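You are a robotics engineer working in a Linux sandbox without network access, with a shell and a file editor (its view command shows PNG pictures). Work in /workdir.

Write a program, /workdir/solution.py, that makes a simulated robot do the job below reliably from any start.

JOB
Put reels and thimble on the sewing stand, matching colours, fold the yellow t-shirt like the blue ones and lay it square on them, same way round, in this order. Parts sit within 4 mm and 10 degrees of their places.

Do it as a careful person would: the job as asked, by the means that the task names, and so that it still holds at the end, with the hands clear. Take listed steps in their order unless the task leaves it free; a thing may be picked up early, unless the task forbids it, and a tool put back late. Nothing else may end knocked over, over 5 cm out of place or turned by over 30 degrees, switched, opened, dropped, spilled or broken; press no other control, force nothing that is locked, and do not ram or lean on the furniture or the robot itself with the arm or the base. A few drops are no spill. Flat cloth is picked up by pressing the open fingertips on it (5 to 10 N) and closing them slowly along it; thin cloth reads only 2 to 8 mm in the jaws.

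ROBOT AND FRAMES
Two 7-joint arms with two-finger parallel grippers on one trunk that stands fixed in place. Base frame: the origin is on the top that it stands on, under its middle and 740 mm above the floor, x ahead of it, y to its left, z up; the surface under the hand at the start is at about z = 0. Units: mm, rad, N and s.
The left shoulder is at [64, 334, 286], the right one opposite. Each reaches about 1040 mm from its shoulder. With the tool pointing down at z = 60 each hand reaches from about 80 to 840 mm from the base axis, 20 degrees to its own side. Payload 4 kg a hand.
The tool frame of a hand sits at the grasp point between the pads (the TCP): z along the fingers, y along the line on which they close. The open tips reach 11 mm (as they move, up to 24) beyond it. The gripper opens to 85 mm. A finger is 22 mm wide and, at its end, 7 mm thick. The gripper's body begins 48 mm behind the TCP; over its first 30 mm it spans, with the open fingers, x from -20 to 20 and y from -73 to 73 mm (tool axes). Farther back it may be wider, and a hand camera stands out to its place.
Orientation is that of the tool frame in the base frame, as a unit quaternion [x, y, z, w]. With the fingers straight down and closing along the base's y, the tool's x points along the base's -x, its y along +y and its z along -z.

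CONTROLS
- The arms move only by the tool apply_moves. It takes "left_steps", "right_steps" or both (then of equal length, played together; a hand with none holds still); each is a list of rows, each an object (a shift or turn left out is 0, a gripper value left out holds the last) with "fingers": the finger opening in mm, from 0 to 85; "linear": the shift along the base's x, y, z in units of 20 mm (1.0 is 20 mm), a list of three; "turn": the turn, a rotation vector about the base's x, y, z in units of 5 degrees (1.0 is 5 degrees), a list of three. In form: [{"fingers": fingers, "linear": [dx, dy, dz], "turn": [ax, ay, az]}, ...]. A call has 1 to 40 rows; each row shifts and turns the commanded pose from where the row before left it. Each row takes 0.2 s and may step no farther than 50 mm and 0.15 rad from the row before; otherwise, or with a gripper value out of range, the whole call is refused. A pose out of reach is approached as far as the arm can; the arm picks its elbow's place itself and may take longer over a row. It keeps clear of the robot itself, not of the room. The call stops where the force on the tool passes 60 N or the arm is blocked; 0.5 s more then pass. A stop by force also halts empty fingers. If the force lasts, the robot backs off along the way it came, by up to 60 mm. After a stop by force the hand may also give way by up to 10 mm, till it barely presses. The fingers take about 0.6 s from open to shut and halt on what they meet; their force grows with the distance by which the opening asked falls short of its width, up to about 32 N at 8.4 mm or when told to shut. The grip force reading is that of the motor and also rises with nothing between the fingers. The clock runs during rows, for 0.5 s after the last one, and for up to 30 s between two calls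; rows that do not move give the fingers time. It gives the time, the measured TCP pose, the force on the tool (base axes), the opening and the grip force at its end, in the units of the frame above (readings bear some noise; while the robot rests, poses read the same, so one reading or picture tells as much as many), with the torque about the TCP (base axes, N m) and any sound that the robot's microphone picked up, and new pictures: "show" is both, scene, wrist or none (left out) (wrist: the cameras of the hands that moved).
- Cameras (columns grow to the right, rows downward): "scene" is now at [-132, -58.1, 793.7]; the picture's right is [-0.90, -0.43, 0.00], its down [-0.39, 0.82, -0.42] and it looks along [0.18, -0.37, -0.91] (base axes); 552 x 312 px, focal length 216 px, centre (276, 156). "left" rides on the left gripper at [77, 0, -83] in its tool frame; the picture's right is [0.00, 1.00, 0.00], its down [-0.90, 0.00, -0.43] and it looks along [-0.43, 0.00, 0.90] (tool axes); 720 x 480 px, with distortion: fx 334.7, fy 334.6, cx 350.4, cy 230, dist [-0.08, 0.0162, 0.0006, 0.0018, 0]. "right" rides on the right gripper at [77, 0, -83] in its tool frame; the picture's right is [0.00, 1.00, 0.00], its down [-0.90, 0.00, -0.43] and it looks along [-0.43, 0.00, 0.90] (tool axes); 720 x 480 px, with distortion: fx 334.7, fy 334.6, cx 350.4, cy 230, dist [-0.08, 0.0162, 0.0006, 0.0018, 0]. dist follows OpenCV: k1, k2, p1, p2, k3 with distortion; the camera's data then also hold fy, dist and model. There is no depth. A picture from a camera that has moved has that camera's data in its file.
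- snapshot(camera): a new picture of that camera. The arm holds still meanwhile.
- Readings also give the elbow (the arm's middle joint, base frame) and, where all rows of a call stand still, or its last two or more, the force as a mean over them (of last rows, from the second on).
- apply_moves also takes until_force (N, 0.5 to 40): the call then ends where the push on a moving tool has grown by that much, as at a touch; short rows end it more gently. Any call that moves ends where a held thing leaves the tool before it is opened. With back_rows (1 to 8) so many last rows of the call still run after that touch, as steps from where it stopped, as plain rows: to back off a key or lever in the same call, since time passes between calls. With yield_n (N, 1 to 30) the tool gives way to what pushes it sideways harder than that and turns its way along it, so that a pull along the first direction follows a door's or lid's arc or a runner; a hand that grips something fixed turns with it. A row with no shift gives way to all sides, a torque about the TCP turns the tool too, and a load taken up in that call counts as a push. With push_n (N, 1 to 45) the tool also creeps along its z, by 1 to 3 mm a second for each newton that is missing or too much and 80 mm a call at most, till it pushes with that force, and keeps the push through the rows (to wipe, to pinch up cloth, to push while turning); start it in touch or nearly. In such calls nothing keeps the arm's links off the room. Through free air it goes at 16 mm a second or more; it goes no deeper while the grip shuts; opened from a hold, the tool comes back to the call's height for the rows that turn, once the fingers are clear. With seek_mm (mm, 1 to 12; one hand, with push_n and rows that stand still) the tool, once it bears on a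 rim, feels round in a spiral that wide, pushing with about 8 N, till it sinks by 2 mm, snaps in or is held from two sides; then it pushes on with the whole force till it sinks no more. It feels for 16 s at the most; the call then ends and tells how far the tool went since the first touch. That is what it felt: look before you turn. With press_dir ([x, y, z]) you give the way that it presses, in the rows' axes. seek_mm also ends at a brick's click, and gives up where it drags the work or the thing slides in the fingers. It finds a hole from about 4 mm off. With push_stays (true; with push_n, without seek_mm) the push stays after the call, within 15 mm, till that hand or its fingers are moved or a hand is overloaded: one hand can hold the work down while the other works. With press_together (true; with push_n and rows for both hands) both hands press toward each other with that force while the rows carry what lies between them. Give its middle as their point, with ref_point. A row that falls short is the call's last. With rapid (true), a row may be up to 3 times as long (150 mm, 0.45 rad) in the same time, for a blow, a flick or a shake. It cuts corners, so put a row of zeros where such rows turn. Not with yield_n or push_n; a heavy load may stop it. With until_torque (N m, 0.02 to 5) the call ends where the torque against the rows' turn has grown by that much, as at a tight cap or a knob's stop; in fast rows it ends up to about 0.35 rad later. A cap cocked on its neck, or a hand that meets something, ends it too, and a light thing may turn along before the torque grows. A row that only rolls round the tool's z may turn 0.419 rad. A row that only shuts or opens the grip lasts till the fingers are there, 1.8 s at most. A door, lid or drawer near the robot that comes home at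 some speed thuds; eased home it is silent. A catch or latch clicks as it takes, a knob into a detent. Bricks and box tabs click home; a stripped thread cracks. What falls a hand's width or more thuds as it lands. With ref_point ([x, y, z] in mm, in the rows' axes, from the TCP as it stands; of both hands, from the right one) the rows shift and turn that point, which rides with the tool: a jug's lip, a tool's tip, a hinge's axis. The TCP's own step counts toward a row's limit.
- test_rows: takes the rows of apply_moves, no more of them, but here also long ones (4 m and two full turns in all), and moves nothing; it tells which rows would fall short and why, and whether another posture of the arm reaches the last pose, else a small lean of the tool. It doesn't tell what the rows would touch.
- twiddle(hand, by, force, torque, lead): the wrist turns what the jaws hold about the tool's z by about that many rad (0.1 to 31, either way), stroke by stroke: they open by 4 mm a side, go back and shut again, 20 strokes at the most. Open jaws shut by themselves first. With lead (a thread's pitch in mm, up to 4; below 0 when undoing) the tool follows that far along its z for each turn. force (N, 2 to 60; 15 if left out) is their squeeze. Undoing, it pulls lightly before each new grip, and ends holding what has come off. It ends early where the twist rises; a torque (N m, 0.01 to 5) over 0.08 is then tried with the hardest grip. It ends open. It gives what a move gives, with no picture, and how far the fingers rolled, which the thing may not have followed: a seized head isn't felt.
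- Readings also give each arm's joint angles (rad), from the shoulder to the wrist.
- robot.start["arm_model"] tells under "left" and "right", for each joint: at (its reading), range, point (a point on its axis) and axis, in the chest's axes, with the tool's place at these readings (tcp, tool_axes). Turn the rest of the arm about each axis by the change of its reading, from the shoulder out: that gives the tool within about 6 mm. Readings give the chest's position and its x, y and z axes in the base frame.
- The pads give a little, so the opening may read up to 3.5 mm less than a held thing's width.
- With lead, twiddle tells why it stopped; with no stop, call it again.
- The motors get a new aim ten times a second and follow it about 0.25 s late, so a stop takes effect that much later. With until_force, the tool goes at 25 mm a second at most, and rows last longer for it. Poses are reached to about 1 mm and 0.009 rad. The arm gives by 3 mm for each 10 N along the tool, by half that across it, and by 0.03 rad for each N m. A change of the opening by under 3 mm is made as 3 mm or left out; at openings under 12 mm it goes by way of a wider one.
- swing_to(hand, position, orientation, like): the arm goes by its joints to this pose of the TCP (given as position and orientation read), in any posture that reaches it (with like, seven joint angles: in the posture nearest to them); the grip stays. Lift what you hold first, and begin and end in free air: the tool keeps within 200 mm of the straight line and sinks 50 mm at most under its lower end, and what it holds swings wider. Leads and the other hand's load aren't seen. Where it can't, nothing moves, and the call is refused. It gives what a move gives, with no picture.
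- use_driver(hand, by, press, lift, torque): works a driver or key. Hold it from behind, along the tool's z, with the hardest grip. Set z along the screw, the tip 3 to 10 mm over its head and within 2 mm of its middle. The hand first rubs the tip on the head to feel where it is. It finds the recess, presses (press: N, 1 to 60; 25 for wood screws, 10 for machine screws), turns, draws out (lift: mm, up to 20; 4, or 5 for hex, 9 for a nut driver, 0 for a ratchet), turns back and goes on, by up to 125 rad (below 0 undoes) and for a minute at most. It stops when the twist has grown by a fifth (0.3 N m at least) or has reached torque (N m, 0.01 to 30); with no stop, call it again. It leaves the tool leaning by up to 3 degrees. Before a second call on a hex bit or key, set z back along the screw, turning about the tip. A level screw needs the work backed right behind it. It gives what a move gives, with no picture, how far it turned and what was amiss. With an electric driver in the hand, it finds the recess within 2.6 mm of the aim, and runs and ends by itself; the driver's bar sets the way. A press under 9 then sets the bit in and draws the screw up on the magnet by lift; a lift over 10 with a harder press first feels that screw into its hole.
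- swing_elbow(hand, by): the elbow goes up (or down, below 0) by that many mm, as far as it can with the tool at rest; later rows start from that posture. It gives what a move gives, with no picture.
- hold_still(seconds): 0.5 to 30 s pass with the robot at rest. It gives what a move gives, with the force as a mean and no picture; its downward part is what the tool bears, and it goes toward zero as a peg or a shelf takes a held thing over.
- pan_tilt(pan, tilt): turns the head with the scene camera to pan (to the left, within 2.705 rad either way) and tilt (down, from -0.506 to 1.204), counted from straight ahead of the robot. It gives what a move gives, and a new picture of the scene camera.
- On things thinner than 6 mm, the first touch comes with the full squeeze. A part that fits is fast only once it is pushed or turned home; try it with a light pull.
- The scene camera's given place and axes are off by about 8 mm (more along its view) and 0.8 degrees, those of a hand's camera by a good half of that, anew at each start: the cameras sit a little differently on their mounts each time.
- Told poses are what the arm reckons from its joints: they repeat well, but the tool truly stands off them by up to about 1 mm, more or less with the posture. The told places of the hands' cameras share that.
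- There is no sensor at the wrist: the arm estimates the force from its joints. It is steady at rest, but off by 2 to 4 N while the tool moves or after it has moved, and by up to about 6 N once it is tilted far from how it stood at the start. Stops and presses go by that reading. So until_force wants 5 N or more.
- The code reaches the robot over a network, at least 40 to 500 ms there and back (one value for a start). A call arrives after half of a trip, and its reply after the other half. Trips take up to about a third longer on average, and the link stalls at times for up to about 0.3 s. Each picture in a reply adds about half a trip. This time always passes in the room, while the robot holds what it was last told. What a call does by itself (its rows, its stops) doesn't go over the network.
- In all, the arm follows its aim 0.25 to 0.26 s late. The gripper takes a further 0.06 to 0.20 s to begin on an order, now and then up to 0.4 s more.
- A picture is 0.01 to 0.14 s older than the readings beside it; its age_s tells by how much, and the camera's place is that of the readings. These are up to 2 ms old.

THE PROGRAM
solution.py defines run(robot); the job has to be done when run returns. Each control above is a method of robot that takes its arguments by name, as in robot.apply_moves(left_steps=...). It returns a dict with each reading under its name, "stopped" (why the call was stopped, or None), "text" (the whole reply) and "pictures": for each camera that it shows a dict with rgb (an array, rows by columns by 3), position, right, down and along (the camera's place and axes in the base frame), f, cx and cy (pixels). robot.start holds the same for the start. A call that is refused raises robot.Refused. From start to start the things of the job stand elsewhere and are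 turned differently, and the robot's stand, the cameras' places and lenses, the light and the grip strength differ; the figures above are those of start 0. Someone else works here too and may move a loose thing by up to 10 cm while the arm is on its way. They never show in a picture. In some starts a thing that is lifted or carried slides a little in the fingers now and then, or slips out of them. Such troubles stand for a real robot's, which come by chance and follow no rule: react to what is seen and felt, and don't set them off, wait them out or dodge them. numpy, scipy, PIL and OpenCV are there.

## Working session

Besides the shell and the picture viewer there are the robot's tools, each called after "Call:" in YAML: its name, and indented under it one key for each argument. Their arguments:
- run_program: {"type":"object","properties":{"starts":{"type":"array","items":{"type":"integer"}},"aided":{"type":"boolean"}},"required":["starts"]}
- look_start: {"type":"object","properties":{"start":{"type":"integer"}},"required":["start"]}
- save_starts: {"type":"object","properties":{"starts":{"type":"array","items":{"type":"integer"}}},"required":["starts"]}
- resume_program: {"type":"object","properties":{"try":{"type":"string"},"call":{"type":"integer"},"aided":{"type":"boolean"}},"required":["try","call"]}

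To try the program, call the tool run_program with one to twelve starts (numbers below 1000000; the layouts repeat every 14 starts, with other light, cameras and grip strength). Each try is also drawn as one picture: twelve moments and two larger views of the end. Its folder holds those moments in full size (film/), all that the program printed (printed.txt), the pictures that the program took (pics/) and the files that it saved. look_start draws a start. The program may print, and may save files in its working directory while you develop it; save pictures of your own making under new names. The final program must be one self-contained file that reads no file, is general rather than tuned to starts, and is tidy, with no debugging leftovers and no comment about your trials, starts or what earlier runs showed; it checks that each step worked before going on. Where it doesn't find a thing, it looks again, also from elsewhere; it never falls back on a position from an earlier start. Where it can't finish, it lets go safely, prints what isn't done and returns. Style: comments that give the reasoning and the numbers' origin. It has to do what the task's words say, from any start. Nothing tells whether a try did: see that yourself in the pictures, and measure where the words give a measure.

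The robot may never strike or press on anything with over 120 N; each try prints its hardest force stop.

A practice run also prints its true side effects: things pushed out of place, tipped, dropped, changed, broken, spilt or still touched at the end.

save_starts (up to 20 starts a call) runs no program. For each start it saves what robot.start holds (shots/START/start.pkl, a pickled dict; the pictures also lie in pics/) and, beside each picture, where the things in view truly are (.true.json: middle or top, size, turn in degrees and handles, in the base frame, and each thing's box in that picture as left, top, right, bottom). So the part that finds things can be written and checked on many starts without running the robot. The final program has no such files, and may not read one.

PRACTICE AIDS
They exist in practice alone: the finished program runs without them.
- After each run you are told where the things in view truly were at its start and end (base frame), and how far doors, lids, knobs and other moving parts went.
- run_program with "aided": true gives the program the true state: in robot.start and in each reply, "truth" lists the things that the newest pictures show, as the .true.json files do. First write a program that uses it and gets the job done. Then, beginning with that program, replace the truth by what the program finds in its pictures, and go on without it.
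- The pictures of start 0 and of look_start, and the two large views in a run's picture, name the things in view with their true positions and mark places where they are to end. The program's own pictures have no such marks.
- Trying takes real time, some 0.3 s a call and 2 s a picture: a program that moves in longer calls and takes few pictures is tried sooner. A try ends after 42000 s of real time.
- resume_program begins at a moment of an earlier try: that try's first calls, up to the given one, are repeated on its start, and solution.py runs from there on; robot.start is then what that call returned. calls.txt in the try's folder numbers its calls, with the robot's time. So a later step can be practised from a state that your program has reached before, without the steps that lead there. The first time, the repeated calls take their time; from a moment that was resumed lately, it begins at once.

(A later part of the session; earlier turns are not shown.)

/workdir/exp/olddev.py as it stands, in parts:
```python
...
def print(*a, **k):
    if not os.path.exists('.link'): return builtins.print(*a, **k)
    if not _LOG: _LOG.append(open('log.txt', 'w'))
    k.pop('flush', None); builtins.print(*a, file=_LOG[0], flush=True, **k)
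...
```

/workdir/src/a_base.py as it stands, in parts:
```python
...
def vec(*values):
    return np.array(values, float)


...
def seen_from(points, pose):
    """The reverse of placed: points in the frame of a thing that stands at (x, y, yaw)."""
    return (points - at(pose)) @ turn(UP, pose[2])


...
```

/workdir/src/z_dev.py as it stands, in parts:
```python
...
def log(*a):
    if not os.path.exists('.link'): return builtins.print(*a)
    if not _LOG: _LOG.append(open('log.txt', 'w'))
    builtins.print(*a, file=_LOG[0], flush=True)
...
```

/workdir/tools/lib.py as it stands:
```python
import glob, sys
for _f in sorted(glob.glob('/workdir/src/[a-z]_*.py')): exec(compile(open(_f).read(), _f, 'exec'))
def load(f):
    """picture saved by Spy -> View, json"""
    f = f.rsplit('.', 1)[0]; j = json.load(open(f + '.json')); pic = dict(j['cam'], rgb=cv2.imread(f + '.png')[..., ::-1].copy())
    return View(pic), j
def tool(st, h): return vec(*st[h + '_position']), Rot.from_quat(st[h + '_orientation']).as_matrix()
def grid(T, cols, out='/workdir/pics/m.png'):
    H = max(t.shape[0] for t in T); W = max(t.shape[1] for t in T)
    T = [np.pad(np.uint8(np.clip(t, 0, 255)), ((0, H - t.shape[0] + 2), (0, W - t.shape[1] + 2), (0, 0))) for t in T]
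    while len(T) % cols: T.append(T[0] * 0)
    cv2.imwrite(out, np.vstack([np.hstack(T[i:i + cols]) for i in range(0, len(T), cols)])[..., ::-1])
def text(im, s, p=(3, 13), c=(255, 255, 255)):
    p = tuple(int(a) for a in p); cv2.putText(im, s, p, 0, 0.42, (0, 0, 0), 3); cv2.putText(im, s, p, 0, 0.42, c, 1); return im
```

```bash
cd /workdir && cat tools/ends.py tools/ortho.py && grep -h "NEAT\|FIRST" runs/020_start*/log.txt | head -50
```

```text
"""ends.py run starts... : the last fold from above (with the pile's outline) and from the side"""
import sys; A = sys.argv[1:]
exec(open('/workdir/tools/ortho.py').read().split("if __name__")[0]); T = []
for s in A[1:]:
    for r in replay(f'/workdir/runs/{A[0]}_start{s}'):
        if r[2] not in os.environ.get('TAGS', 'end,aside').split(',') or r[1] == 'scene': continue
        v = getview(r); t = r[3]['truth']['folded blue t-shirt']; c = vec(*t['centre'][:2], 55); yaw = np.radians(t['yaw'])
        if r[2] == 'aside': T.append(cv2.resize(zoom(v, c, half=190, k=1, label=s), (380, 380))); continue
        P = placed(combinations(np.arange(190, -190, -1), np.arange(-190, 190), [58])[:, [1, 0, 2]].reshape(380, 380, 3), (*c[:2], yaw))
        im = np.uint8(np.clip(sample(v.rgb, v.project(P)) * 150 / np.median(v.rgb[np.abs(v.colour).max(2) < .1]), 0, 255))
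        cv2.rectangle(im, (190 - 91, 190 - 110), (190 + 91, 190 + 110), (255, 0, 0)); y = r[3]['truth'].get('yellow t-shirt', {})
        T.append(text(im, f"{s} #{r[3]['call']} top {y.get('top_z')}"))
grid(T, int(os.environ.get('COLS', 3)))
"""ortho.py run tags [starts] : rows = tries, columns = stages, top-down views"""
exec(open('/workdir/tools/lib.py').read())
class Rb:
    def __init__(s, st): s.start = dict(st, arm_model=ARM_MODEL); s.start['chest position'] = [0, 0, 285.7]
def replay(d):
    """all pictures of a try as corrected views"""
    out = []; eyes = None
    for f in sorted(glob.glob(d + '/v*.png')):
        j = json.load(open(f[:-4] + '.json')); _, cam, tag = os.path.basename(f)[:-4].split('_', 2)
        if eyes is None:
            eyes = Eyes.__new__(Eyes); eyes.body = Body(Rb(j['st'])); eyes.lights = {h: [] for h in HANDS}; eyes.leaflet = np.zeros((0, 3)); eyes.fix = {h: np.zeros(6) for h in HANDS}
        out.append((f, cam, tag, j, eyes))
    return out
def getview(rec):
    f, cam, tag, j, eyes = rec; eyes.body.state.update(j['st'])
    if 'fix' in j and cam in HANDS and not os.environ.get('REFIX'): eyes.fix[cam] = vec(*j['fix'][cam]); eyes.lights[cam] = [0] * 9
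    return eyes.view(cam, dict(j['cam'], rgb=cv2.imread(f)[..., ::-1].copy()))
def groups(d, tags=None):
    G = []
    for r in replay(d):
        if r[1] == 'scene' or (tags and r[2] not in tags): continue
        if G and G[-1][-1][2] == r[2] and r[3]['call'] - G[-1][-1][3]['call'] <= 3: G[-1].append(r)
        else: G.append([r])
    return G
def picture(views, mid, half, cell, z=4):
    W = []
    for v in views:
        w = copy(v); w.colour = v.rgb * (130 / np.median(v.rgb[np.abs(v.colour).max(2) < .1], 0)).astype(np.float32); W.append(w)
    p = Plan(W, mid, half, cell, z); return p, np.uint8(np.clip(p.colour, 0, 255)).copy()
def zoom(v, c, parts=(), half=60, k=2, label=''):
    uv = np.int32(np.clip(v.project(c), half, vec(720, 480) - half)); im = np.uint8(np.clip((v.rgb / np.percentile(v.rgb, 90)) ** .8 * 170, 0, 255))[uv[1] - half:uv[1] + half, uv[0] - half:uv[0] + half]
    im = cv2.resize(im, None, fx=k, fy=k, interpolation=cv2.INTER_CUBIC)
    for p in parts:
        for q in ((v.project(part_edges(v, p.name, p.centre[None], p.axis[None])).reshape(-1, 2) - uv + half + .5) * k).astype(int):
            if (q >= 0).all() and (q < len(im)).all(): im[q[1], q[0]] = (0, 255, 255)
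    return text(im, label)
if __name__ == '__main__':
    run, tags = sys.argv[1], sys.argv[2].split(','); cell = float(os.environ.get('CELL', 2.2)); rows = []
    ds = [f'/workdir/runs/{run}_start{s}' for s in sys.argv[3:]] or sorted(glob.glob(f'/workdir/runs/{run}_start*'), key=lambda d: int(d.split('start')[1]))
    for d in ds:
        row = []
        for g in groups(d, tags):
            t = g[-1][3]['truth'].get('yellow t-shirt'); V = [getview(r) for r in g]
            p = Plan(V, np.mean([v.ground(vec(350, 200)) for v in V], 0), 450, 6); m = p.patch(p.kinds == YELLOW); mid = (p.points[m].min(0) + p.points[m].max(0)) / 2 if m.any() else p.points.mean((0, 1))
            p, im = picture(V, mid, vec(*eval(os.environ.get('HALF', '250,270'))), cell, 50 if g[0][2] == 'end' else 4)
            im = im[::-1].copy()
            if t and not os.environ.get('PLAIN'):
                for k, c in zip('0123N', t['own_corners'] + [t['neck']]):
                    u = p.cells(vec(*c)); text(im, k, (u[0] - 4, len(im) - u[1] + 4), (255, 120, 255))
            row.append(text(im, f"{d.split('start')[1]} {g[0][2]} #{g[0][3]['call']}"))
        rows.append(row)
    if os.environ.get('COLS'): grid(sum(rows, []), int(os.environ['COLS']))
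    else:
        n = max(map(len, rows)); grid(sum([r + [r[0] * 0] * (n - len(r)) for r in rows if r], []), n)
   FIRST 1.0 [12.3  6.8  0. ] 0.01 1
   NEAT [-0.6  5.2  0. ] 0.01 1 [ -83.2 -267.8   56. ] [98.7 19.3 56. ]
   NEAT [-0.5  5.4  0. ] 0.01 1 [ -83.7 -268.6   56. ] [99.5 19.3 56. ]
   FIRST 1.0 [11.3 12.7  0. ] -0.04 1
   NEAT [0.7 5.9 0. ] -0.1 1 [ -85.4 -229.    56. ] [97.4 23.7 56. ]
   FIRST 1.0 [10.7  1.5  0. ] 0.05 1
   NEAT [ 1.6 -1.7  0. ] 0.07 1 [ -80.2 -244.2   56. ] [104.   13.2  56. ]
   NEAT [17.7 -0.2  0. ] 0.03 1 [ -91.8 -219.7   56. ] [102.1  12.3  56. ]
   NEAT [11.7 -1.1  0. ] 0.04 1 [ -93.2 -217.5   56. ] [101.   13.1  56. ]
   FIRST 1.0 [19.3  9.2  0. ] -0.01 1
   NEAT [14.5  8.7  0. ] -0.0 1 [ -65.  -225.3   56. ] [98.9 21.  56. ]
   FIRST 1.0 [12.6  2.7  0. ] -0.07 1
   NEAT [ -13.5 -212.9    0. ] 3.03 0 [ -93.6 -222.8   56. ] [143.3  14.1  56. ]
   NEAT [  -6.9 -214.1    0. ] 3.07 0 [ -92.6 -222.3   56. ] [143.3  15.6  56. ]
   FIRST 1.0 [17.1  1.5  0. ] 0.02 1
   NEAT [-3.5 -1.6  0. ] 0.02 1 [ -89.3 -258.    56. ] [102.  11.  56.]
   FIRST -1.0 [-52.  -14.2   0. ] 0.2 0
   NEAT [ -2.3 -12.5   0. ] -0.02 1 [-110.9 -225.2   56. ] [111.   -0.1  56. ]
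   NEAT [  34.1 -201.     0. ] -3.12 0 [-113.5 -205.3   56. ] [127.4  17.8  56. ]
   NEAT [  31.2 -201.     0. ] -3.11 0 [-113.5 -204.9   56. ] [126.3  19.4  56. ]
   NEAT [105.5 -76.4   0. ] -1.57 0 [-102.9 -276.3   56. ] [124.7  34.7  56. ]
   FIRST 1.0 [23.9  5.4  0. ] -0.04 1
   NEAT [  -3.8 -208.7    0. ] 3.02 0 [ -68.1 -220.2   56. ] [96.8 16.4 56. ]
   NEAT [18.5  0.7  0. ] -0.06 1 [ -68.8 -220.2   56. ] [97.2 14.6 56. ]
```

```bash
cd /workdir && TAGS=end COLS=4 python3 tools/ends.py 020 0 1 2 3 6 8 9 12 13 15 26 && echo ok
```

```text
ok
```

View /workdir/pics/m.png

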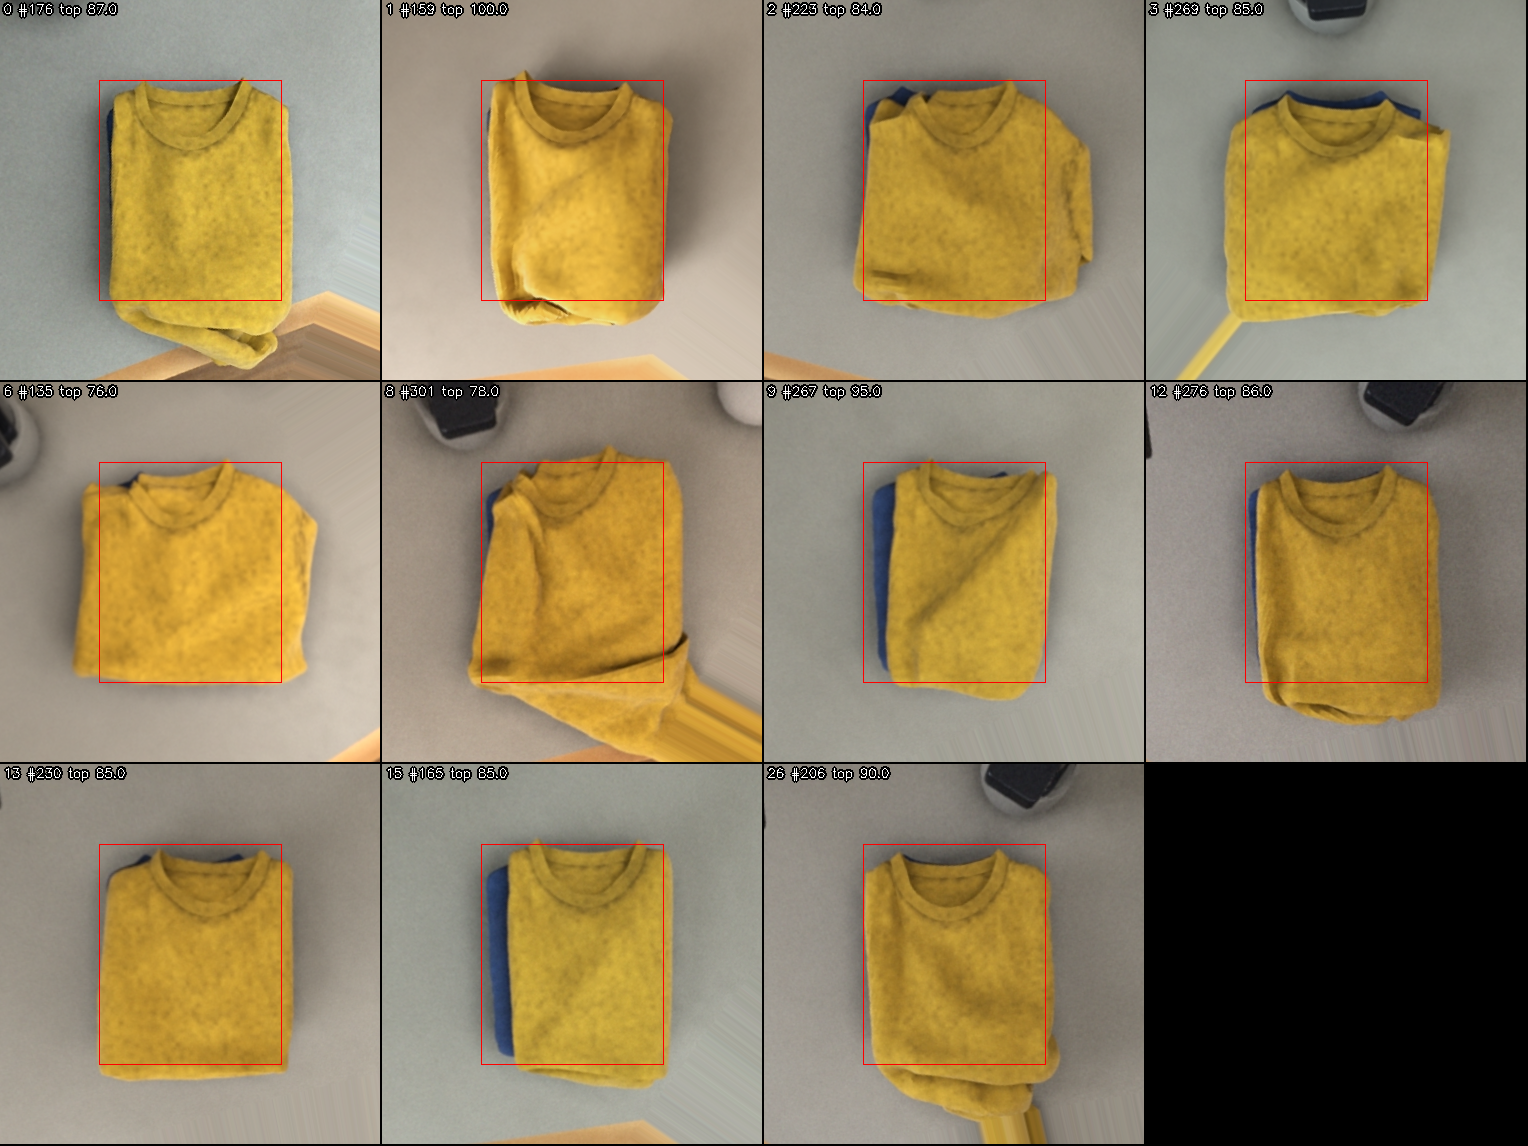

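```bash
cd /workdir && TAGS=aside COLS=4 python3 tools/ends.py 020 0 1 6 13 15 12 && echo ok
```

```text
ok
```

```bash
cd /workdir && for s in 0 1 2 3 6 8 9 12 13 15 26; do echo "== $s"; awk '/STAGE finish/{f=1} f' runs/020_start$s/log.txt | grep -v OPTION | grep "pinch 12\|SHIRT\|CHOSEN" | sed 's/ F\[[^]]*\] q\[[^]]*\]//g' | cut -c1-150 | head -9; grep HALVED runs/020_start$s/log.txt | tail -1;  awk '/STAGE finish/{exit} /SHIRT/{l=$0} END{print l}' runs/020_start$s/log.txt; done
```

```text
== 0
   CHOSEN 1.0 [ 1.6 -1.6]
#147 pinch 12 t386 +8.4 r134 l:[259,-249,34] w2.8 r:[427,-226,33] w5.6  
   SHIRT [[262, -192, 54], [262, -157, 179], [216, -144, 200], [212, -199, 34]] [118, -135, 264] 0.12 359.0
   SHIRT [[296, -133, 11], [335, -25, 44], [279, 27, 43], [223, -124, 11]] [215, 117, 43] 0.43 71.0
   CHOSEN 0.2 [ 1.6 -1.6]
#165 pinch 12 t438 +8.0 r162 l:[400,-44,77] w3.2 r:[225,25,77] w3.2  
   SHIRT [[355, -130, 11], [335, -28, 44], [279, 27, 43], [262, -40, 13]] [214, 113, 69] 0.35 146.0
   SHIRT [[503, 74, -27], [386, -4, 43], [291, 32, 42], [323, 117, 53]] [209, 102, 43] 0.32 85.0
   SHIRT [[503, 73, -30], [387, -4, 43], [291, 32, 43], [323, 118, 53]] [210, 100, 43] 0.34 87.0
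   HALVED 224 0.018 3.8
   SHIRT [[291, -477, 1], [240, -168, 2], [318, -147, 1], [340, -486, 3]] [228, -337, 2] 0.5 39.0
== 1
   CHOSEN 0.4 [ 1.6 -1.6]
#131 pinch 12 t317 +8.4 r135 l:[339,-243,34] w4.4 r:[504,-244,33] w2.7  
   SHIRT [[240, -146, 75], [214, -193, 301], [283, -185, 206], [247, -238, 25]] [174, -216, 274] 0.12 358.0
   SHIRT [[257, -38, 12], [253, 105, 43], [315, 17, 49], [253, -168, 10]] [211, 76, 43] 0.42 75.0
   CHOSEN 0.1 [ 1.6 -1.6]
#148 pinch 12 t368 +8.5 r173 l:[402,-34,76] w3.2 r:[232,-11,76] w3.6  
   SHIRT [[299, -37, 12], [253, 103, 43], [315, 15, 50], [279, -88, 26]] [211, 66, 62] 0.31 140.0
   SHIRT [[395, 49, 47], [278, 97, 46], [318, 20, 44], [289, 82, 50]] [216, 62, 43] 0.27 98.0
   SHIRT [[395, 49, 47], [278, 97, 45], [319, 20, 45], [288, 82, 49]] [216, 62, 43] 0.28 100.0
   HALVED 216 0.004 4.4
   SHIRT [[324, -516, 2], [350, -222, 1], [376, -175, 3], [399, -565, 8]] [297, -327, 2] 0.53 25.0
== 2
   CHOSEN -8.3 [-3.1 -3.1]
#196 pinch 12 t532 +4.2 r52 l:[271,-234,34] w4.4 r:[430,-204,32] w6.4  
   SHIRT [[335, -163, 93], [275, -180, 299], [343, -123, 239], [358, -235, 51]] [257, -214, 284] 0.16 363.0
   SHIRT [[284, -61, 2], [202, 123, 44], [275, 117, 45], [323, -148, 5]] [180, 57, 43] 0.44 76.0
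   CHOSEN -8.8 [ 0.  -3.1]
#211 pinch 12 t582 +8.5 r125 l:[393,16,77] w3.2 r:[236,-15,78] w3.2  
   SHIRT [[265, -34, 31], [204, 123, 43], [276, 117, 46], [310, -63, 21]] [179, 71, 89] 0.33 138.0
   SHIRT [[239, 78, 43], [233, 133, 43], [272, 165, 21], [289, 63, 47]] [186, 47, 49] 0.35 81.0
   SHIRT [[239, 78, 43], [233, 133, 43], [272, 165, 21], [289, 63, 47]] [183, 49, 43] 0.35 84.0
   HALVED 216 -0.053 2.8
   SHIRT [[299, -473, 2], [284, -181, 7], [326, -146, 1], [392, -476, 6]] [249, -318, 2] 0.5 37.0
== 3
   CHOSEN -8.0 [0. 0.]
#244 pinch 12 t667 +4.7 r58 l:[477,-401,34] w3.6 r:[324,-440,35] w4.0  
   SHIRT [[223, 250, 256], [219, 253, 118], [270, 317, 56], [252, 187, 211]] [180, 291, 295] 0.17 367.0
   SHIRT [[192, -14, 43], [198, 99, 2], [254, 210, 6], [216, -10, 43]] [134, -13, 46] 0.41 84.0
   CHOSEN -8.5 [-3.1  0. ]
#259 pinch 12 t717 +8.5 r114 l:[191,71,77] w4.9 r:[342,44,78] w4.3  
   SHIRT [[191, -9, 43], [189, 73, 60], [233, 114, 13], [217, -9, 44]] [141, -3, 68] 0.29 146.0
   SHIRT [[211, -33, 43], [191, 18, 44], [212, -8, 58], [226, -36, 45]] [147, -9, 43] 0.32 82.0
   SHIRT [[211, -33, 43], [190, 17, 44], [211, -8, 58], [226, -36, 45]] [146, -9, 43] 0.32 85.0
   HALVED 210 0.016 4.8
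   SHIRT [[364, -490, 2], [264, -213, 2], [335, -113, 1], [378, -495, 1]] [269, -364, 2] 0.51 27.0
== 6
   CHOSEN 2.3 [-3.1  0. ]
#125 pinch 12 t318 +4.7 r72 l:[307,-389,36] w4.8 r:[463,-357,34] w6.8  
   SHIRT [[126, -4, 300], [113, 10, 224], [174, 50, 123], [126, -52, 264]] [94, 64, 369] 0.17 418.0
   SHIRT [[214, 127, 43], [247, 219, 31], [260, 187, 44], [231, 108, 43]] [156, 145, 46] 0.34 76.0
   SHIRT [[215, 128, 43], [247, 219, 30], [260, 187, 45], [231, 108, 42]] [157, 146, 44] 0.34 76.0
   SHIRT [[215, 128, 43], [246, 219, 30], [261, 187, 45], [231, 108, 43]] [156, 147, 45] 0.34 75.0
   HALVED 213 0.033 2.8
   SHIRT [[312, -482, 2], [270, -201, 2], [318, -165, 1], [383, -494, 1]] [252, -320, 2] 0.5 38.0
== 8
   CHOSEN -8.0 [-3.1  0. ]
#290 pinch 12 t762 +4.6 r37 l:[225,-429,36] w3.2 r:[391,-444,33] w3.6  
   SHIRT [[279, -173, 225], [321, -90, 97], [152, -27, 101], [190, -124, 255]] [90, -8, 350] 0.18 416.0
   SHIRT [[337, 62, 26], [379, 79, 1], [165, 71, 43], [248, 92, 57]] [104, 82, 48] 0.4 82.0
   SHIRT [[337, 62, 26], [378, 79, 1], [164, 72, 44], [247, 95, 56]] [104, 83, 44] 0.4 78.0
   HALVED 223 0.028 4.3
   SHIRT [[233, -497, 2], [237, -200, 1], [301, -182, 1], [251, -511, 9]] [181, -352, 2] 0.52 28.0
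== 9
   CHOSEN 0.5 [ 1.6 -1.6]
#233 pinch 12 t685 +4.6 r53 l:[301,-272,35] w4.0 r:[466,-276,34] w3.6  
   SHIRT [[153, -209, 98], [169, -211, 277], [239, -204, 198], [206, -261, 29]] [134, -222, 277] 0.11 357.0
   SHIRT [[204, -63, 2], [275, 47, 43], [300, -19, 47], [216, -183, 3]] [247, 63, 43] 0.38 75.0
   CHOSEN 0.2 [ 1.6 -1.6]
#254 pinch 12 t743 +5.5 r66 l:[246,-26,76] w3.2 r:[396,-88,77] w3.2  
   SHIRT [[239, -81, 23], [275, 46, 43], [299, -21, 46], [259, -104, 10]] [241, 54, 70] 0.28 140.0
   SHIRT [[342, -8, 49], [277, 58, 51], [298, -21, 43], [308, 21, 49]] [246, 44, 45] 0.24 94.0
   SHIRT [[342, -8, 50], [277, 58, 50], [299, -21, 44], [308, 21, 49]] [247, 55, 43] 0.25 95.0
   HALVED 212 -0.022 2.5
   SHIRT [[281, -515, 2], [327, -233, 2], [366, -199, 1], [326, -539, 1]] [262, -349, 2] 0.5 26.0
== 12
   CHOSEN 1.4 [ 1.6 -1.6]
#246 pinch 12 t693 +3.7 r40 l:[444,-235,36] w3.5 r:[282,-257,36] w4.0  
   SHIRT [[290, -166, 125], [299, -213, 265], [328, -157, 199], [362, -213, 33]] [273, -222, 284] 0.12 365.0
   SHIRT [[228, -54, 2], [164, 16, 43], [232, 9, 51], [334, -144, 8]] [131, 4, 44] 0.39 75.0
   CHOSEN 0.2 [ 1.6 -1.6]
#266 pinch 12 t752 +4.5 r53 l:[212,-44,77] w3.3 r:[342,36,76] w3.3  
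   SHIRT [[256, -51, 2], [165, 15, 43], [233, 7, 47], [297, -66, 21]] [133, -4, 69] 0.3 141.0
   SHIRT [[302, 139, 2], [188, 48, 51], [238, 74, 53], [188, 90, 58]] [140, -8, 47] 0.3 86.0
   SHIRT [[302, 139, 2], [188, 48, 51], [238, 75, 54], [188, 91, 57]] [139, -4, 43] 0.31 86.0
   HALVED 215 -0.01 4.4
   SHIRT [[312, -479, 2], [257, -199, 2], [347, -159, 1], [395, -478, 1]] [256, -344, 2] 0.5 31.0
== 13
   CHOSEN 1.9 [ 1.6 -1.6]
#219 pinch 12 t593 +8.4 r105 l:[278,-279,34] w4.3 r:[441,-252,34] w4.3  
   SHIRT [[303, 187, 184], [301, 181, 300], [363, 183, 256], [360, 129, 83]] [265, 163, 324] 0.1 413.0
   SHIRT [[249, -19, 43], [258, 6, 43], [300, -49, 60], [343, 31, 43]] [229, 41, 43] 0.27 85.0
   SHIRT [[249, -19, 43], [258, 6, 43], [300, -49, 59], [343, 31, 43]] [229, 40, 43] 0.29 85.0
   SHIRT [[249, -19, 43], [258, 6, 43], [300, -49, 55], [343, 31, 43]] [229, 39, 43] 0.29 78.0
   HALVED 211 -0.025 1.8
   SHIRT [[310, -496, 3], [253, -203, 3], [319, -153, 1], [351, -526, 1]] [258, -365, 2] 0.51 26.0
== 15
   CHOSEN 0.5 [ 1.6 -1.6]
#136 pinch 12 t356 +4.4 r81 l:[332,-261,34] w6.5 r:[504,-267,34] w5.7  
   SHIRT [[198, -211, 121], [205, -199, 274], [263, -168, 192], [258, -216, 60]] [184, -244, 293] 0.11 360.0
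   SHIRT [[217, -41, 2], [242, 64, 43], [289, -8, 43], [264, -146, 14]] [215, 84, 43] 0.37 74.0
   CHOSEN 0.3 [ 1.6 -1.6]
#153 pinch 12 t407 +8.1 r171 l:[241,1,76] w3.5 r:[404,-25,76] w2.4  
   SHIRT [[259, -42, 2], [242, 64, 43], [288, -10, 43], [275, -74, 22]] [211, 75, 69] 0.29 139.0
   SHIRT [[411, 50, 43], [259, 96, 60], [296, 4, 43], [303, 102, 55]] [214, 74, 43] 0.26 84.0
   SHIRT [[411, 50, 43], [260, 98, 60], [296, 4, 44], [303, 102, 54]] [214, 77, 43] 0.27 85.0
   HALVED 217 0.016 3.1
   SHIRT [[317, -491, 2], [342, -199, 2], [415, -183, 1], [418, -504, 1]] [294, -334, 2] 0.5 33.0
== 26
   CHOSEN 1.5 [ 1.6 -1.6]
#174 pinch 12 t456 +3.4 r56 l:[446,-206,34] w3.9 r:[285,-234,34] w3.2  
   SHIRT [[371, -150, 52], [381, -140, 193], [352, -151, 205], [348, -186, 28]] [286, -227, 280] 0.11 360.0
   SHIRT [[343, -76, 2], [290, 18, 44], [243, 18, 52], [329, -139, 9]] [129, 5, 43] 0.43 74.0
   CHOSEN 0.2 [ 1.6 -1.6]
#193 pinch 12 t513 +4.3 r69 l:[210,-42,76] w3.7 r:[355,55,76] w2.8  
   SHIRT [[371, -59, 2], [293, 19, 43], [243, 16, 51], [281, -62, 15]] [139, -4, 60] 0.35 142.0
   SHIRT [[317, 209, 2], [331, 61, 44], [242, 15, 46], [182, 85, 47]] [145, -11, 43] 0.32 89.0
   SHIRT [[317, 209, 2], [332, 61, 44], [242, 15, 47], [182, 85, 47]] [146, -12, 43] 0.34 90.0
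   HALVED 219 0.02 4.3
   SHIRT [[347, -468, 2], [275, -195, 2], [344, -140, 1], [402, -499, 1]] [257, -323, 2] 0.51 35.0
```

View /workdir/pics/m.png

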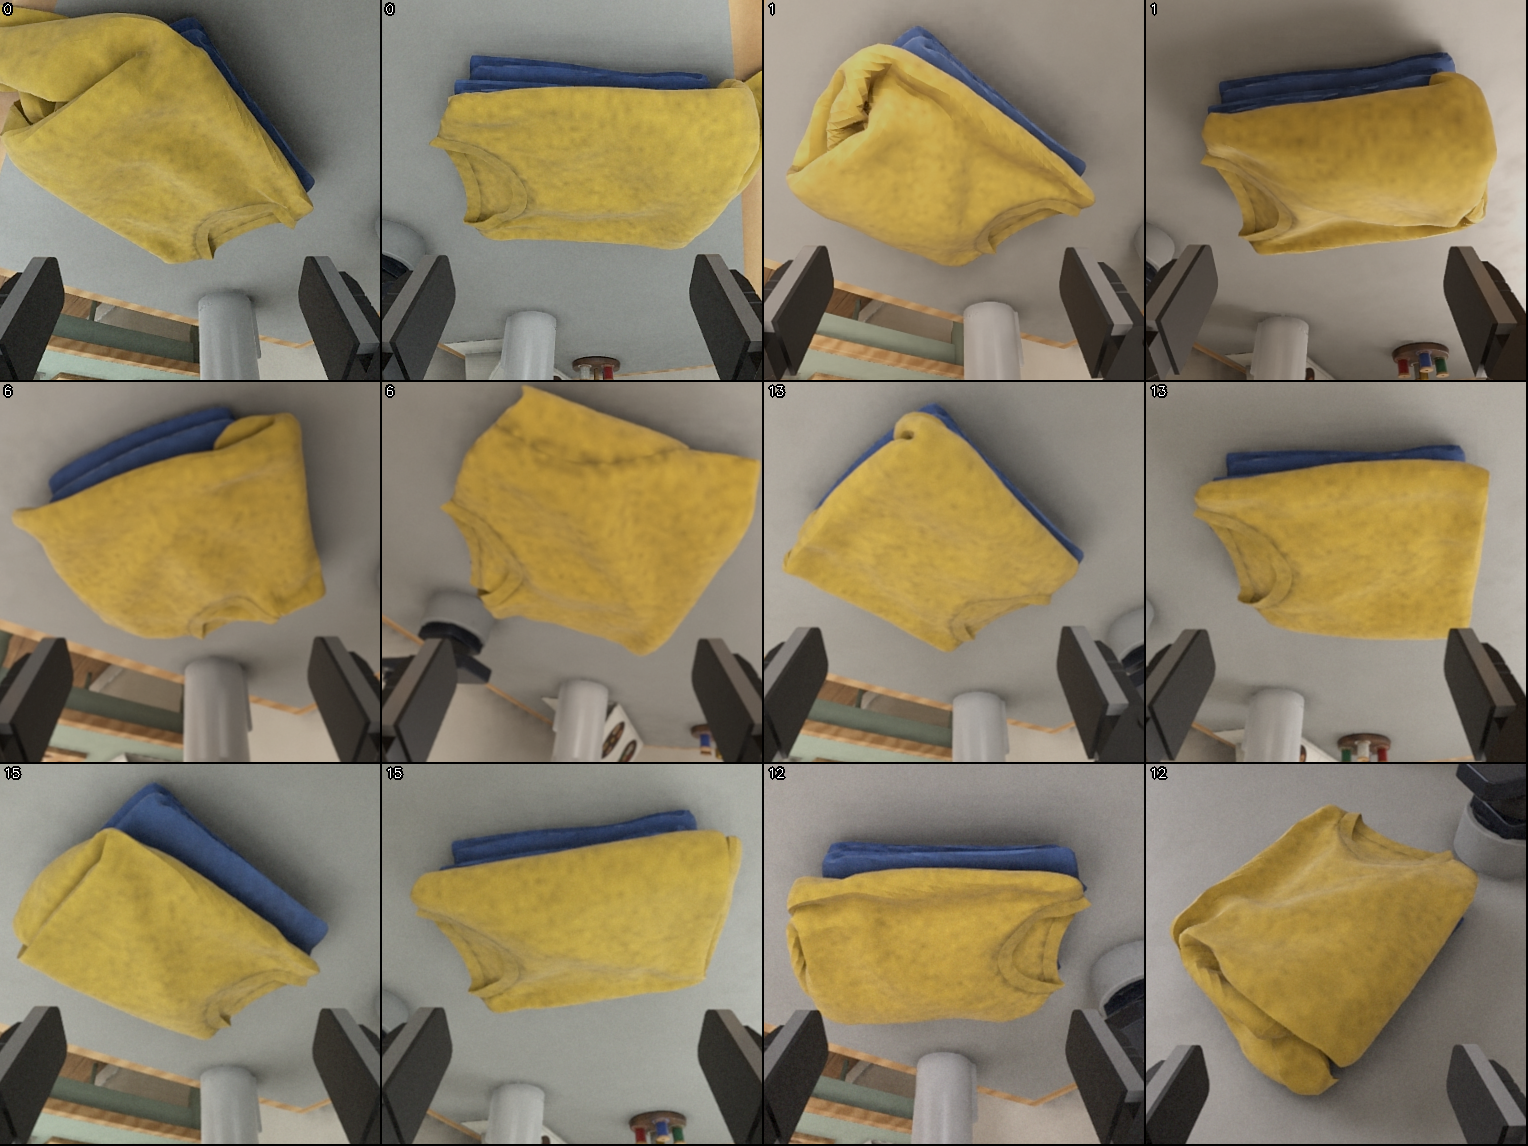

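```bash
cd /workdir && cat > tools/hems.py <<'EOF'
"""hems.py run : hem corners in the shirt's frame after each halving"""
import sys; A = sys.argv[1:]
exec(open('/workdir/tools/lib.py').read()); import re
num = lambda s: [float(x) for x in re.findall(r'-?\d+\.?\d*', s)]
for d in sorted(glob.glob(f'/workdir/runs/{A[0]}_start*'), key=lambda d: int(d.split('start')[1])):
    L = open(d + '/log.txt').read().split('\n'); stage = None
    for i, l in enumerate(L):
        if 'SHIRT' in l: P = np.array(num(l)[:15]).reshape(5, 3)
        if ' HEM ' in l: hem = vec(*num(l)[:3]) / (1, 1, 57.3)
        if 'STAGE' in l:
            if stage == 'halve': print('->', l.split()[1])
            stage = l.split()[1]
            if stage == 'halve': print(d.split('start')[1], 'before', np.int_(seen_from(P, hem)[[0, 1, 4], :2]).tolist(), end=' ')
        if stage == 'halve' and 'pinch 12' in l: print(re.findall(r' w(\S+)', l), end=' ')
        if stage == 'halve' and 'COLLAR' in l:
            pose = vec(*num(l)[:3]) / (1, 1, 57.3); h = num(L[i + 1]) if 'HALVED' in L[i + 1] else [0, 0, 0]; pose[2] += h[1]
            print('after', np.int_(seen_from(P, pose)[:, :2]).tolist(), h, num(l)[3:5], end=' ')
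EOF
python3 tools/hems.py 020 | sed 's/, /,/g'; COLS=5 CELL=1.5 HALF=200,280 python3 tools/ptest.py 020 halve 0 1 2 3 6 8 9 12 13 15 16 26 > /tmp/p.txt; echo done
```

```text
0 before [[-151,1],[159,1],[-8,220]] ['4.8','4.4'] after [[-148,-41],[164,-30],[175,-110],[-163,-88],[-1,3]] [224.0,0.018,3.8] [0.99,0.042] -> finish
1 before [[-160,0],[152,8],[27,214]] ['2.0','2.4'] after [[-191,-24],[103,-47],[150,-72],[-239,-100],[-2,4]] [216.0,0.004,4.4] [1.0,0.04] -> finish
2 before [[-159,-6],[140,-1],[21,180]] ['4.8','1.2'] after [[156,-104],[-139,-131],[-181,-82],[217,-98],[0,3]] [0,0,0] [0.93,0.001] -> flatten
2 before [[-160,-7],[146,2],[26,206]] ['3.6','4.4'] after [[-157,-17],[131,-57],[158,-105],[-178,-107],[3,2]] [216.0,-0.053,2.8] [0.98,0.037] -> finish
3 before [[-159,4],[155,-2],[-28,212]] ['4.0','4.9'] after [[-140,-64],[150,-16],[235,-104],[-147,-77],[1,5]] [210.0,0.016,4.8] [0.94,0.042] -> finish
6 before [[-142,8],[154,4],[32,253]] ['2.8','3.6'] after [[-64,10],[200,-90],[208,-149],[-110,-45],[105,-16]] [213.0,0.033,2.8] [0.99,-0.004] -> finish
8 before [[-162,0],[152,7],[4,197]] ['4.0','3.2'] after [[-174,-27],[123,8],[203,-93],[-205,-51],[46,-65]] [0,0,0] [0.53,-0.015] ['2.9'] -> spread
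8 before [[-146,9],[155,4],[-4,219]] ['4.3','4.3'] after [[-141,-48],[155,-43],[175,-106],[-154,-66],[2,7]] [223.0,0.028,4.3] [0.91,0.039] -> finish
9 before [[-161,-2],[159,8],[10,233]] ['2.8','4.0'] after [[-163,-21],[120,-56],[155,-94],[-185,-67],[1,3]] [212.0,-0.022,2.5] [1.01,0.044] -> finish
12 before [[151,28],[-155,0],[-3,197]] ['0.0','2.4'] after [[-3,-261],[-309,-298],[-413,-47],[69,-21],[-168,-106]] [0,0,0] [0.62,-0.004] -> halve
12 before [[150,25],[-156,2],[-6,187]] ['5.5','5.9'] after [[-167,-248],[126,-169],[134,-27],[-279,-183],[-94,-17]] [230.0,-0.012,8.7] [1.1,-0.001] -> flatten
12 before [[-147,0],[151,-2],[-6,214]] ['4.4','3.5'] after [[-141,-36],[143,-19],[171,-113],[-151,-119],[0,0]] [215.0,-0.01,4.4] [1.0,0.037] -> finish
13 before [[-149,3],[153,-13],[-20,211]] ['3.1','4.3'] after [[-136,-27],[161,-20],[200,-93],[-172,-62],[1,1]] [211.0,-0.025,1.8] [1.02,0.041] -> finish
15 before [[-153,18],[149,7],[1,217]] ['3.5','3.2'] after [[-54,8],[218,-97],[213,-171],[-95,-84],[102,-13]] [217.0,0.016,3.1] [0.98,-0.005] -> finish
16 before [[-144,2],[157,-9],[-18,195]] ['4.9','0.7'] -> grab
26 before [[-158,1],[150,8],[11,217]] ['3.2','3.7'] after [[-159,-57],[122,-35],[163,-113],[-199,-106],[0,4]] [219.0,0.02,4.3] [1.07,0.041] -> finish
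done
```

View /workdir/pics/m.png

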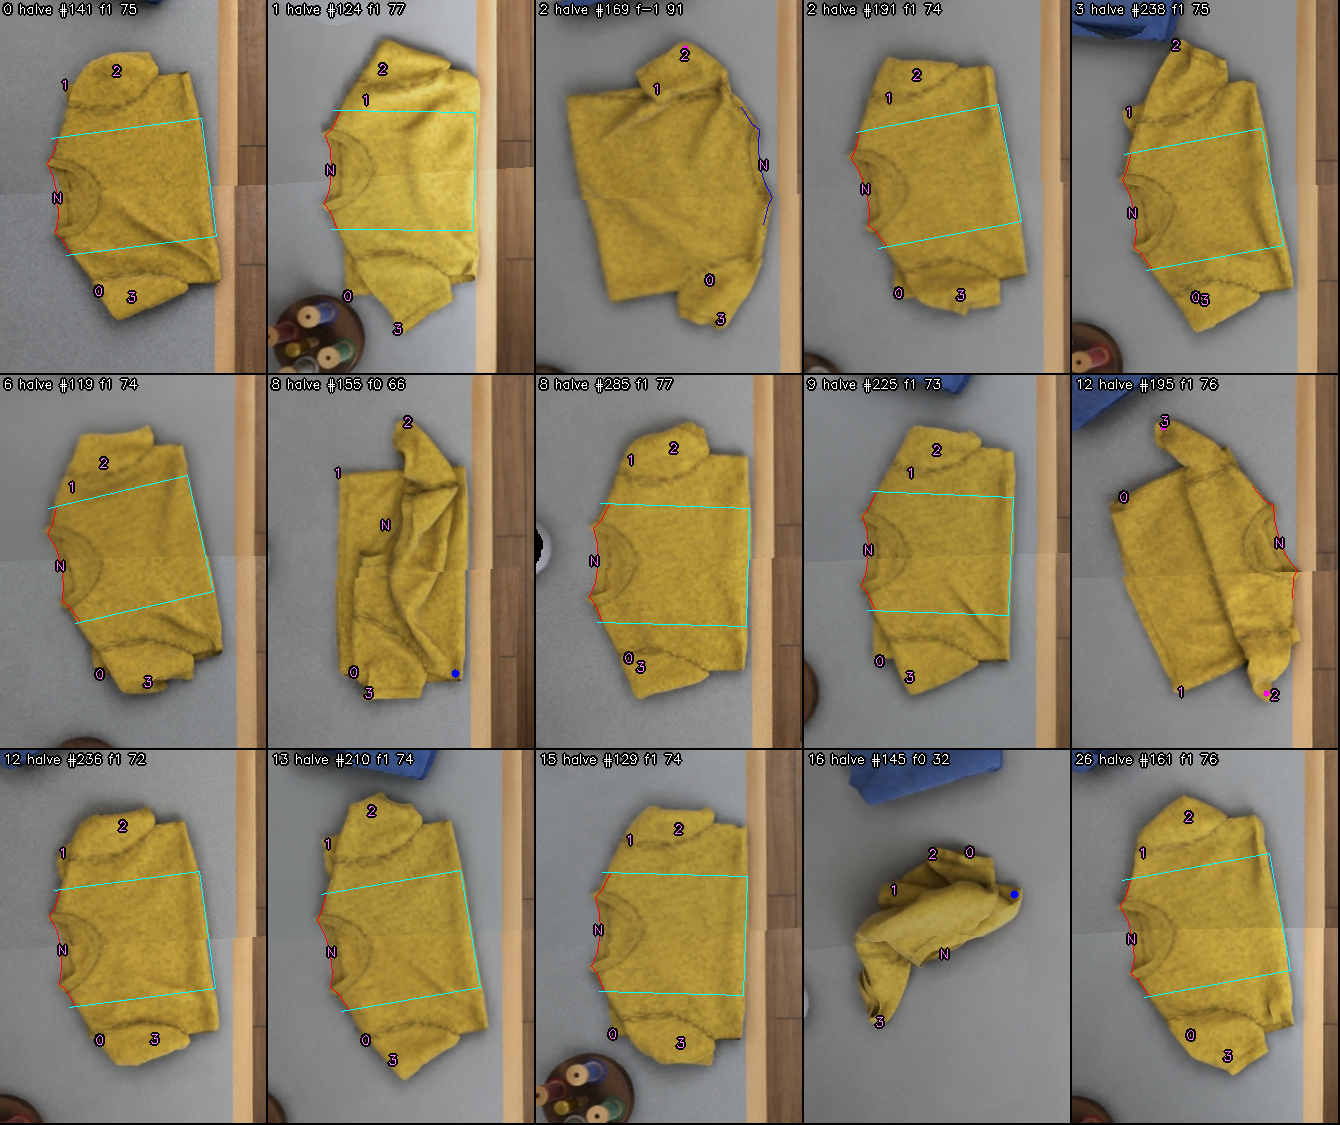

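```bash
cd /workdir && sed -i 's/if os.environ.get(.CALLS.) and/if os.environ.get("CALLS") and/' tools/ptest.py && COLS=8 CELL=2.6 python3 tools/ptest.py 020 spread 0 1 2 3 6 8 9 12 > /tmp/p.txt; for s in 0 1 2 3 6 8 9 12 13 15 16 26; do echo -n "$s: "; grep "STAGE\|LENGTH\|TROUBLE\|pic v.*right_spread" runs/020_start$s/log.txt | sed 's/ *STAGE \(..\).*/\1/; s/ *LENGTH //; s/ pic.*//; s/ *TROUBLE \(.\{20\}\).*/!\1/' | tr '\n' ' '; echo; done
```

```text
0: gr sp 540 #99 fl sp 540 #117 fl 534 ha fi 
1: gr sp 560 #100 fl 502 ha fi 
2: gr sp 487 #99 fl sp 522 #118 #119 fl sp 482 555 #143 #144 fl 525 ha fl 480 ha fi 
3: gr sp 499 #111 sp 513 #128 #129 sp 555 #145 #146 fl sp 479 463 488 #176 #177 sp 510 #193 #194 sp 513 #210 #211 sp 494 #228 ha fi 
6: !stopped in row 7 (ri gr sp 515 #109 ha fi 
8: !the red part is not  gr sp !the right elbow went gr sp 522 #125 fl sp 522 #145 ha sp 454 !the fingers shut on  gr sp 472 461 510 #221 sp 557 #239 fl sp 534 #260 fl 530 ha fi 
9: gr sp !stopped in row 12 (r gr sp 454 485 #123 sp 474 492 #146 sp 514 #162 #163 sp 543 #179 #180 sp 544 #197 #198 fl sp 499 #215 ha fi 
12: gr sp 532 #100 #101 sp 521 #120 #121 sp 494 #139 #140 sp 507 #159 sp 494 #177 ha !the fingers shut on  ha fl sp 550 #213 fl 529 ha fi 
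13: gr sp 534 #98 fl sp 549 #116 #117 sp 510 #133 #134 sp 501 #150 #151 sp 496 #169 #170 sp 555 #186 fl 499 ha fi 
15: gr sp 510 #99 #100 sp 518 #117 ha fi 
16: gr sp 472 506 #104 #105 sp 551 #121 #122 fl 495 ha gr !the fingers shut on  gr sp 470 466 464 #199 #200 sp 441 466 521 #229 #230 sp 544 #246 #247 sp 554 #268 fl sp 536 #286 #287 sp 531 #305 #306 sp 
26: !stopped in row 3 (ri gr sp 461 490 #118 #119 sp 540 #137 #138 fl 511 ha fi 
```

View /workdir/pics/m.png

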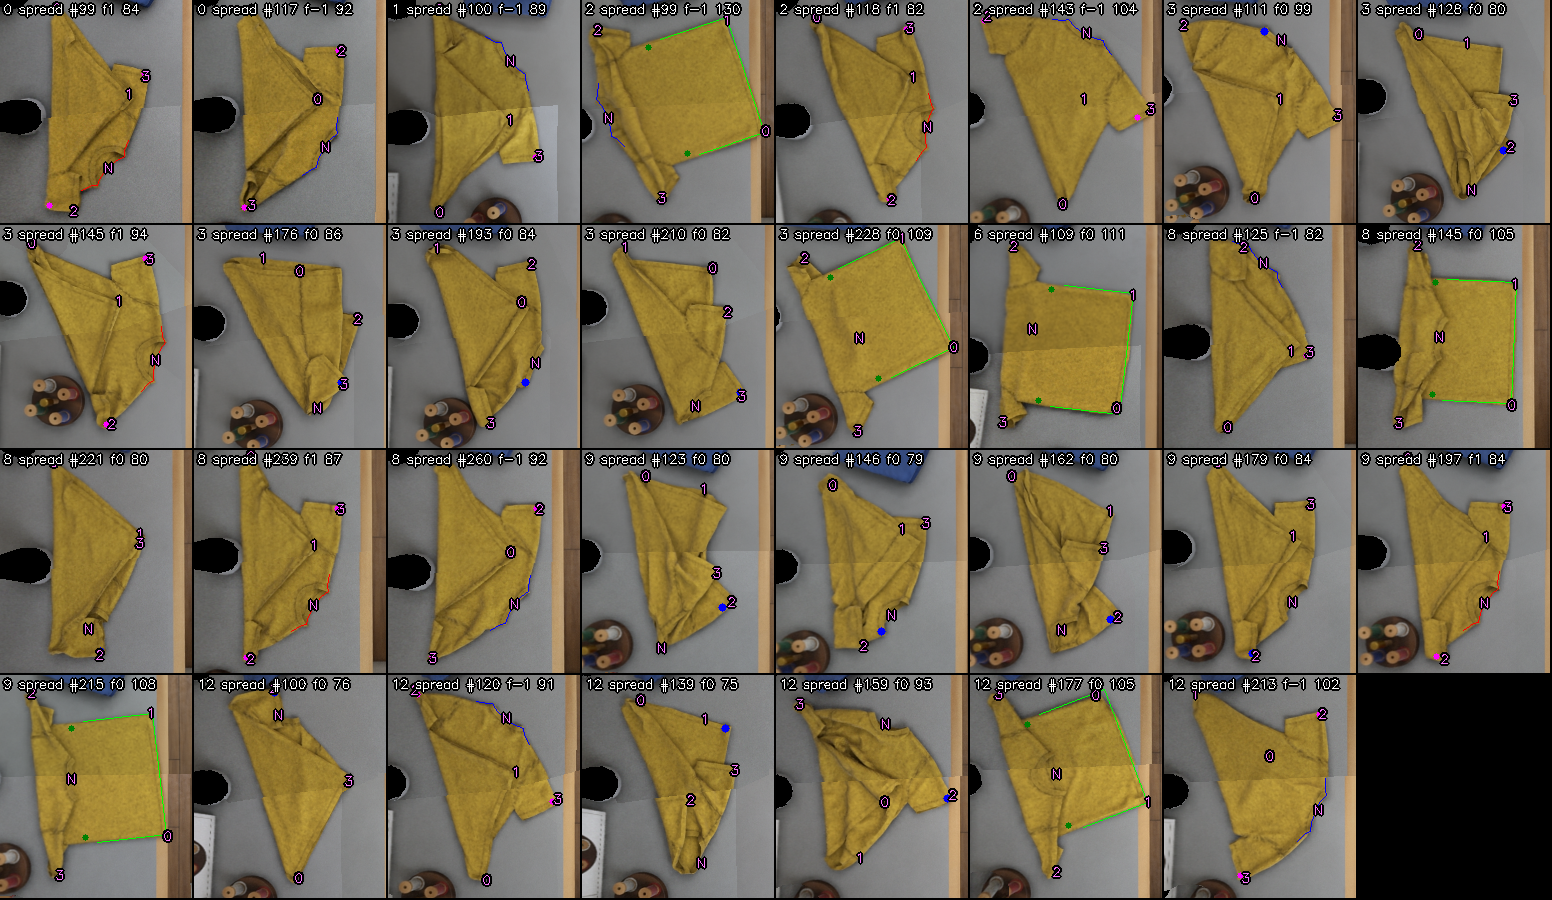

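```bash
cd /workdir && ls exp old; ls runs | sed 's/_start.*//' | uniq -c | tr '\n' ' '; grep -n "shoulder" exp/*.py | grep -v "arm\[\|\.shoulder" | cut -c1-220 | head -20; COLS=6 CELL=2.0 python3 tools/ptest.py 020 flatten 0 1 2 8 12 13 16 26 > /tmp/p.txt; cp pics/m.png /tmp/a.png;  COLS=6 CELL=2.0 python3 tools/ptest.py 019 flatten 0 1 2 3 4 6 8 10 11 > /tmp/p.txt; python3 -c "
import cv2, numpy as np
cv2.imwrite('pics/m.png', np.vstack([cv2.imread('/tmp/a.png'), cv2.imread('pics/m.png')]))"
```

```text
exp:
c1.py
c2.py
c3.py
common.py
e1.py
e2.py
e3.py
e4.py
e5.py
e6.py
e7.py
e8.py
olddev.py
r1.py
r2.py
s1.py

old:
src_015
src_018
src_019
src_019pre
      1 003       1 004       4 005       8 006       4 007       6 008      12 009      12 010      12 011       8 012      12 013       8 014      12 015       1 016       1 017      12 018      12 019      12 020 
```

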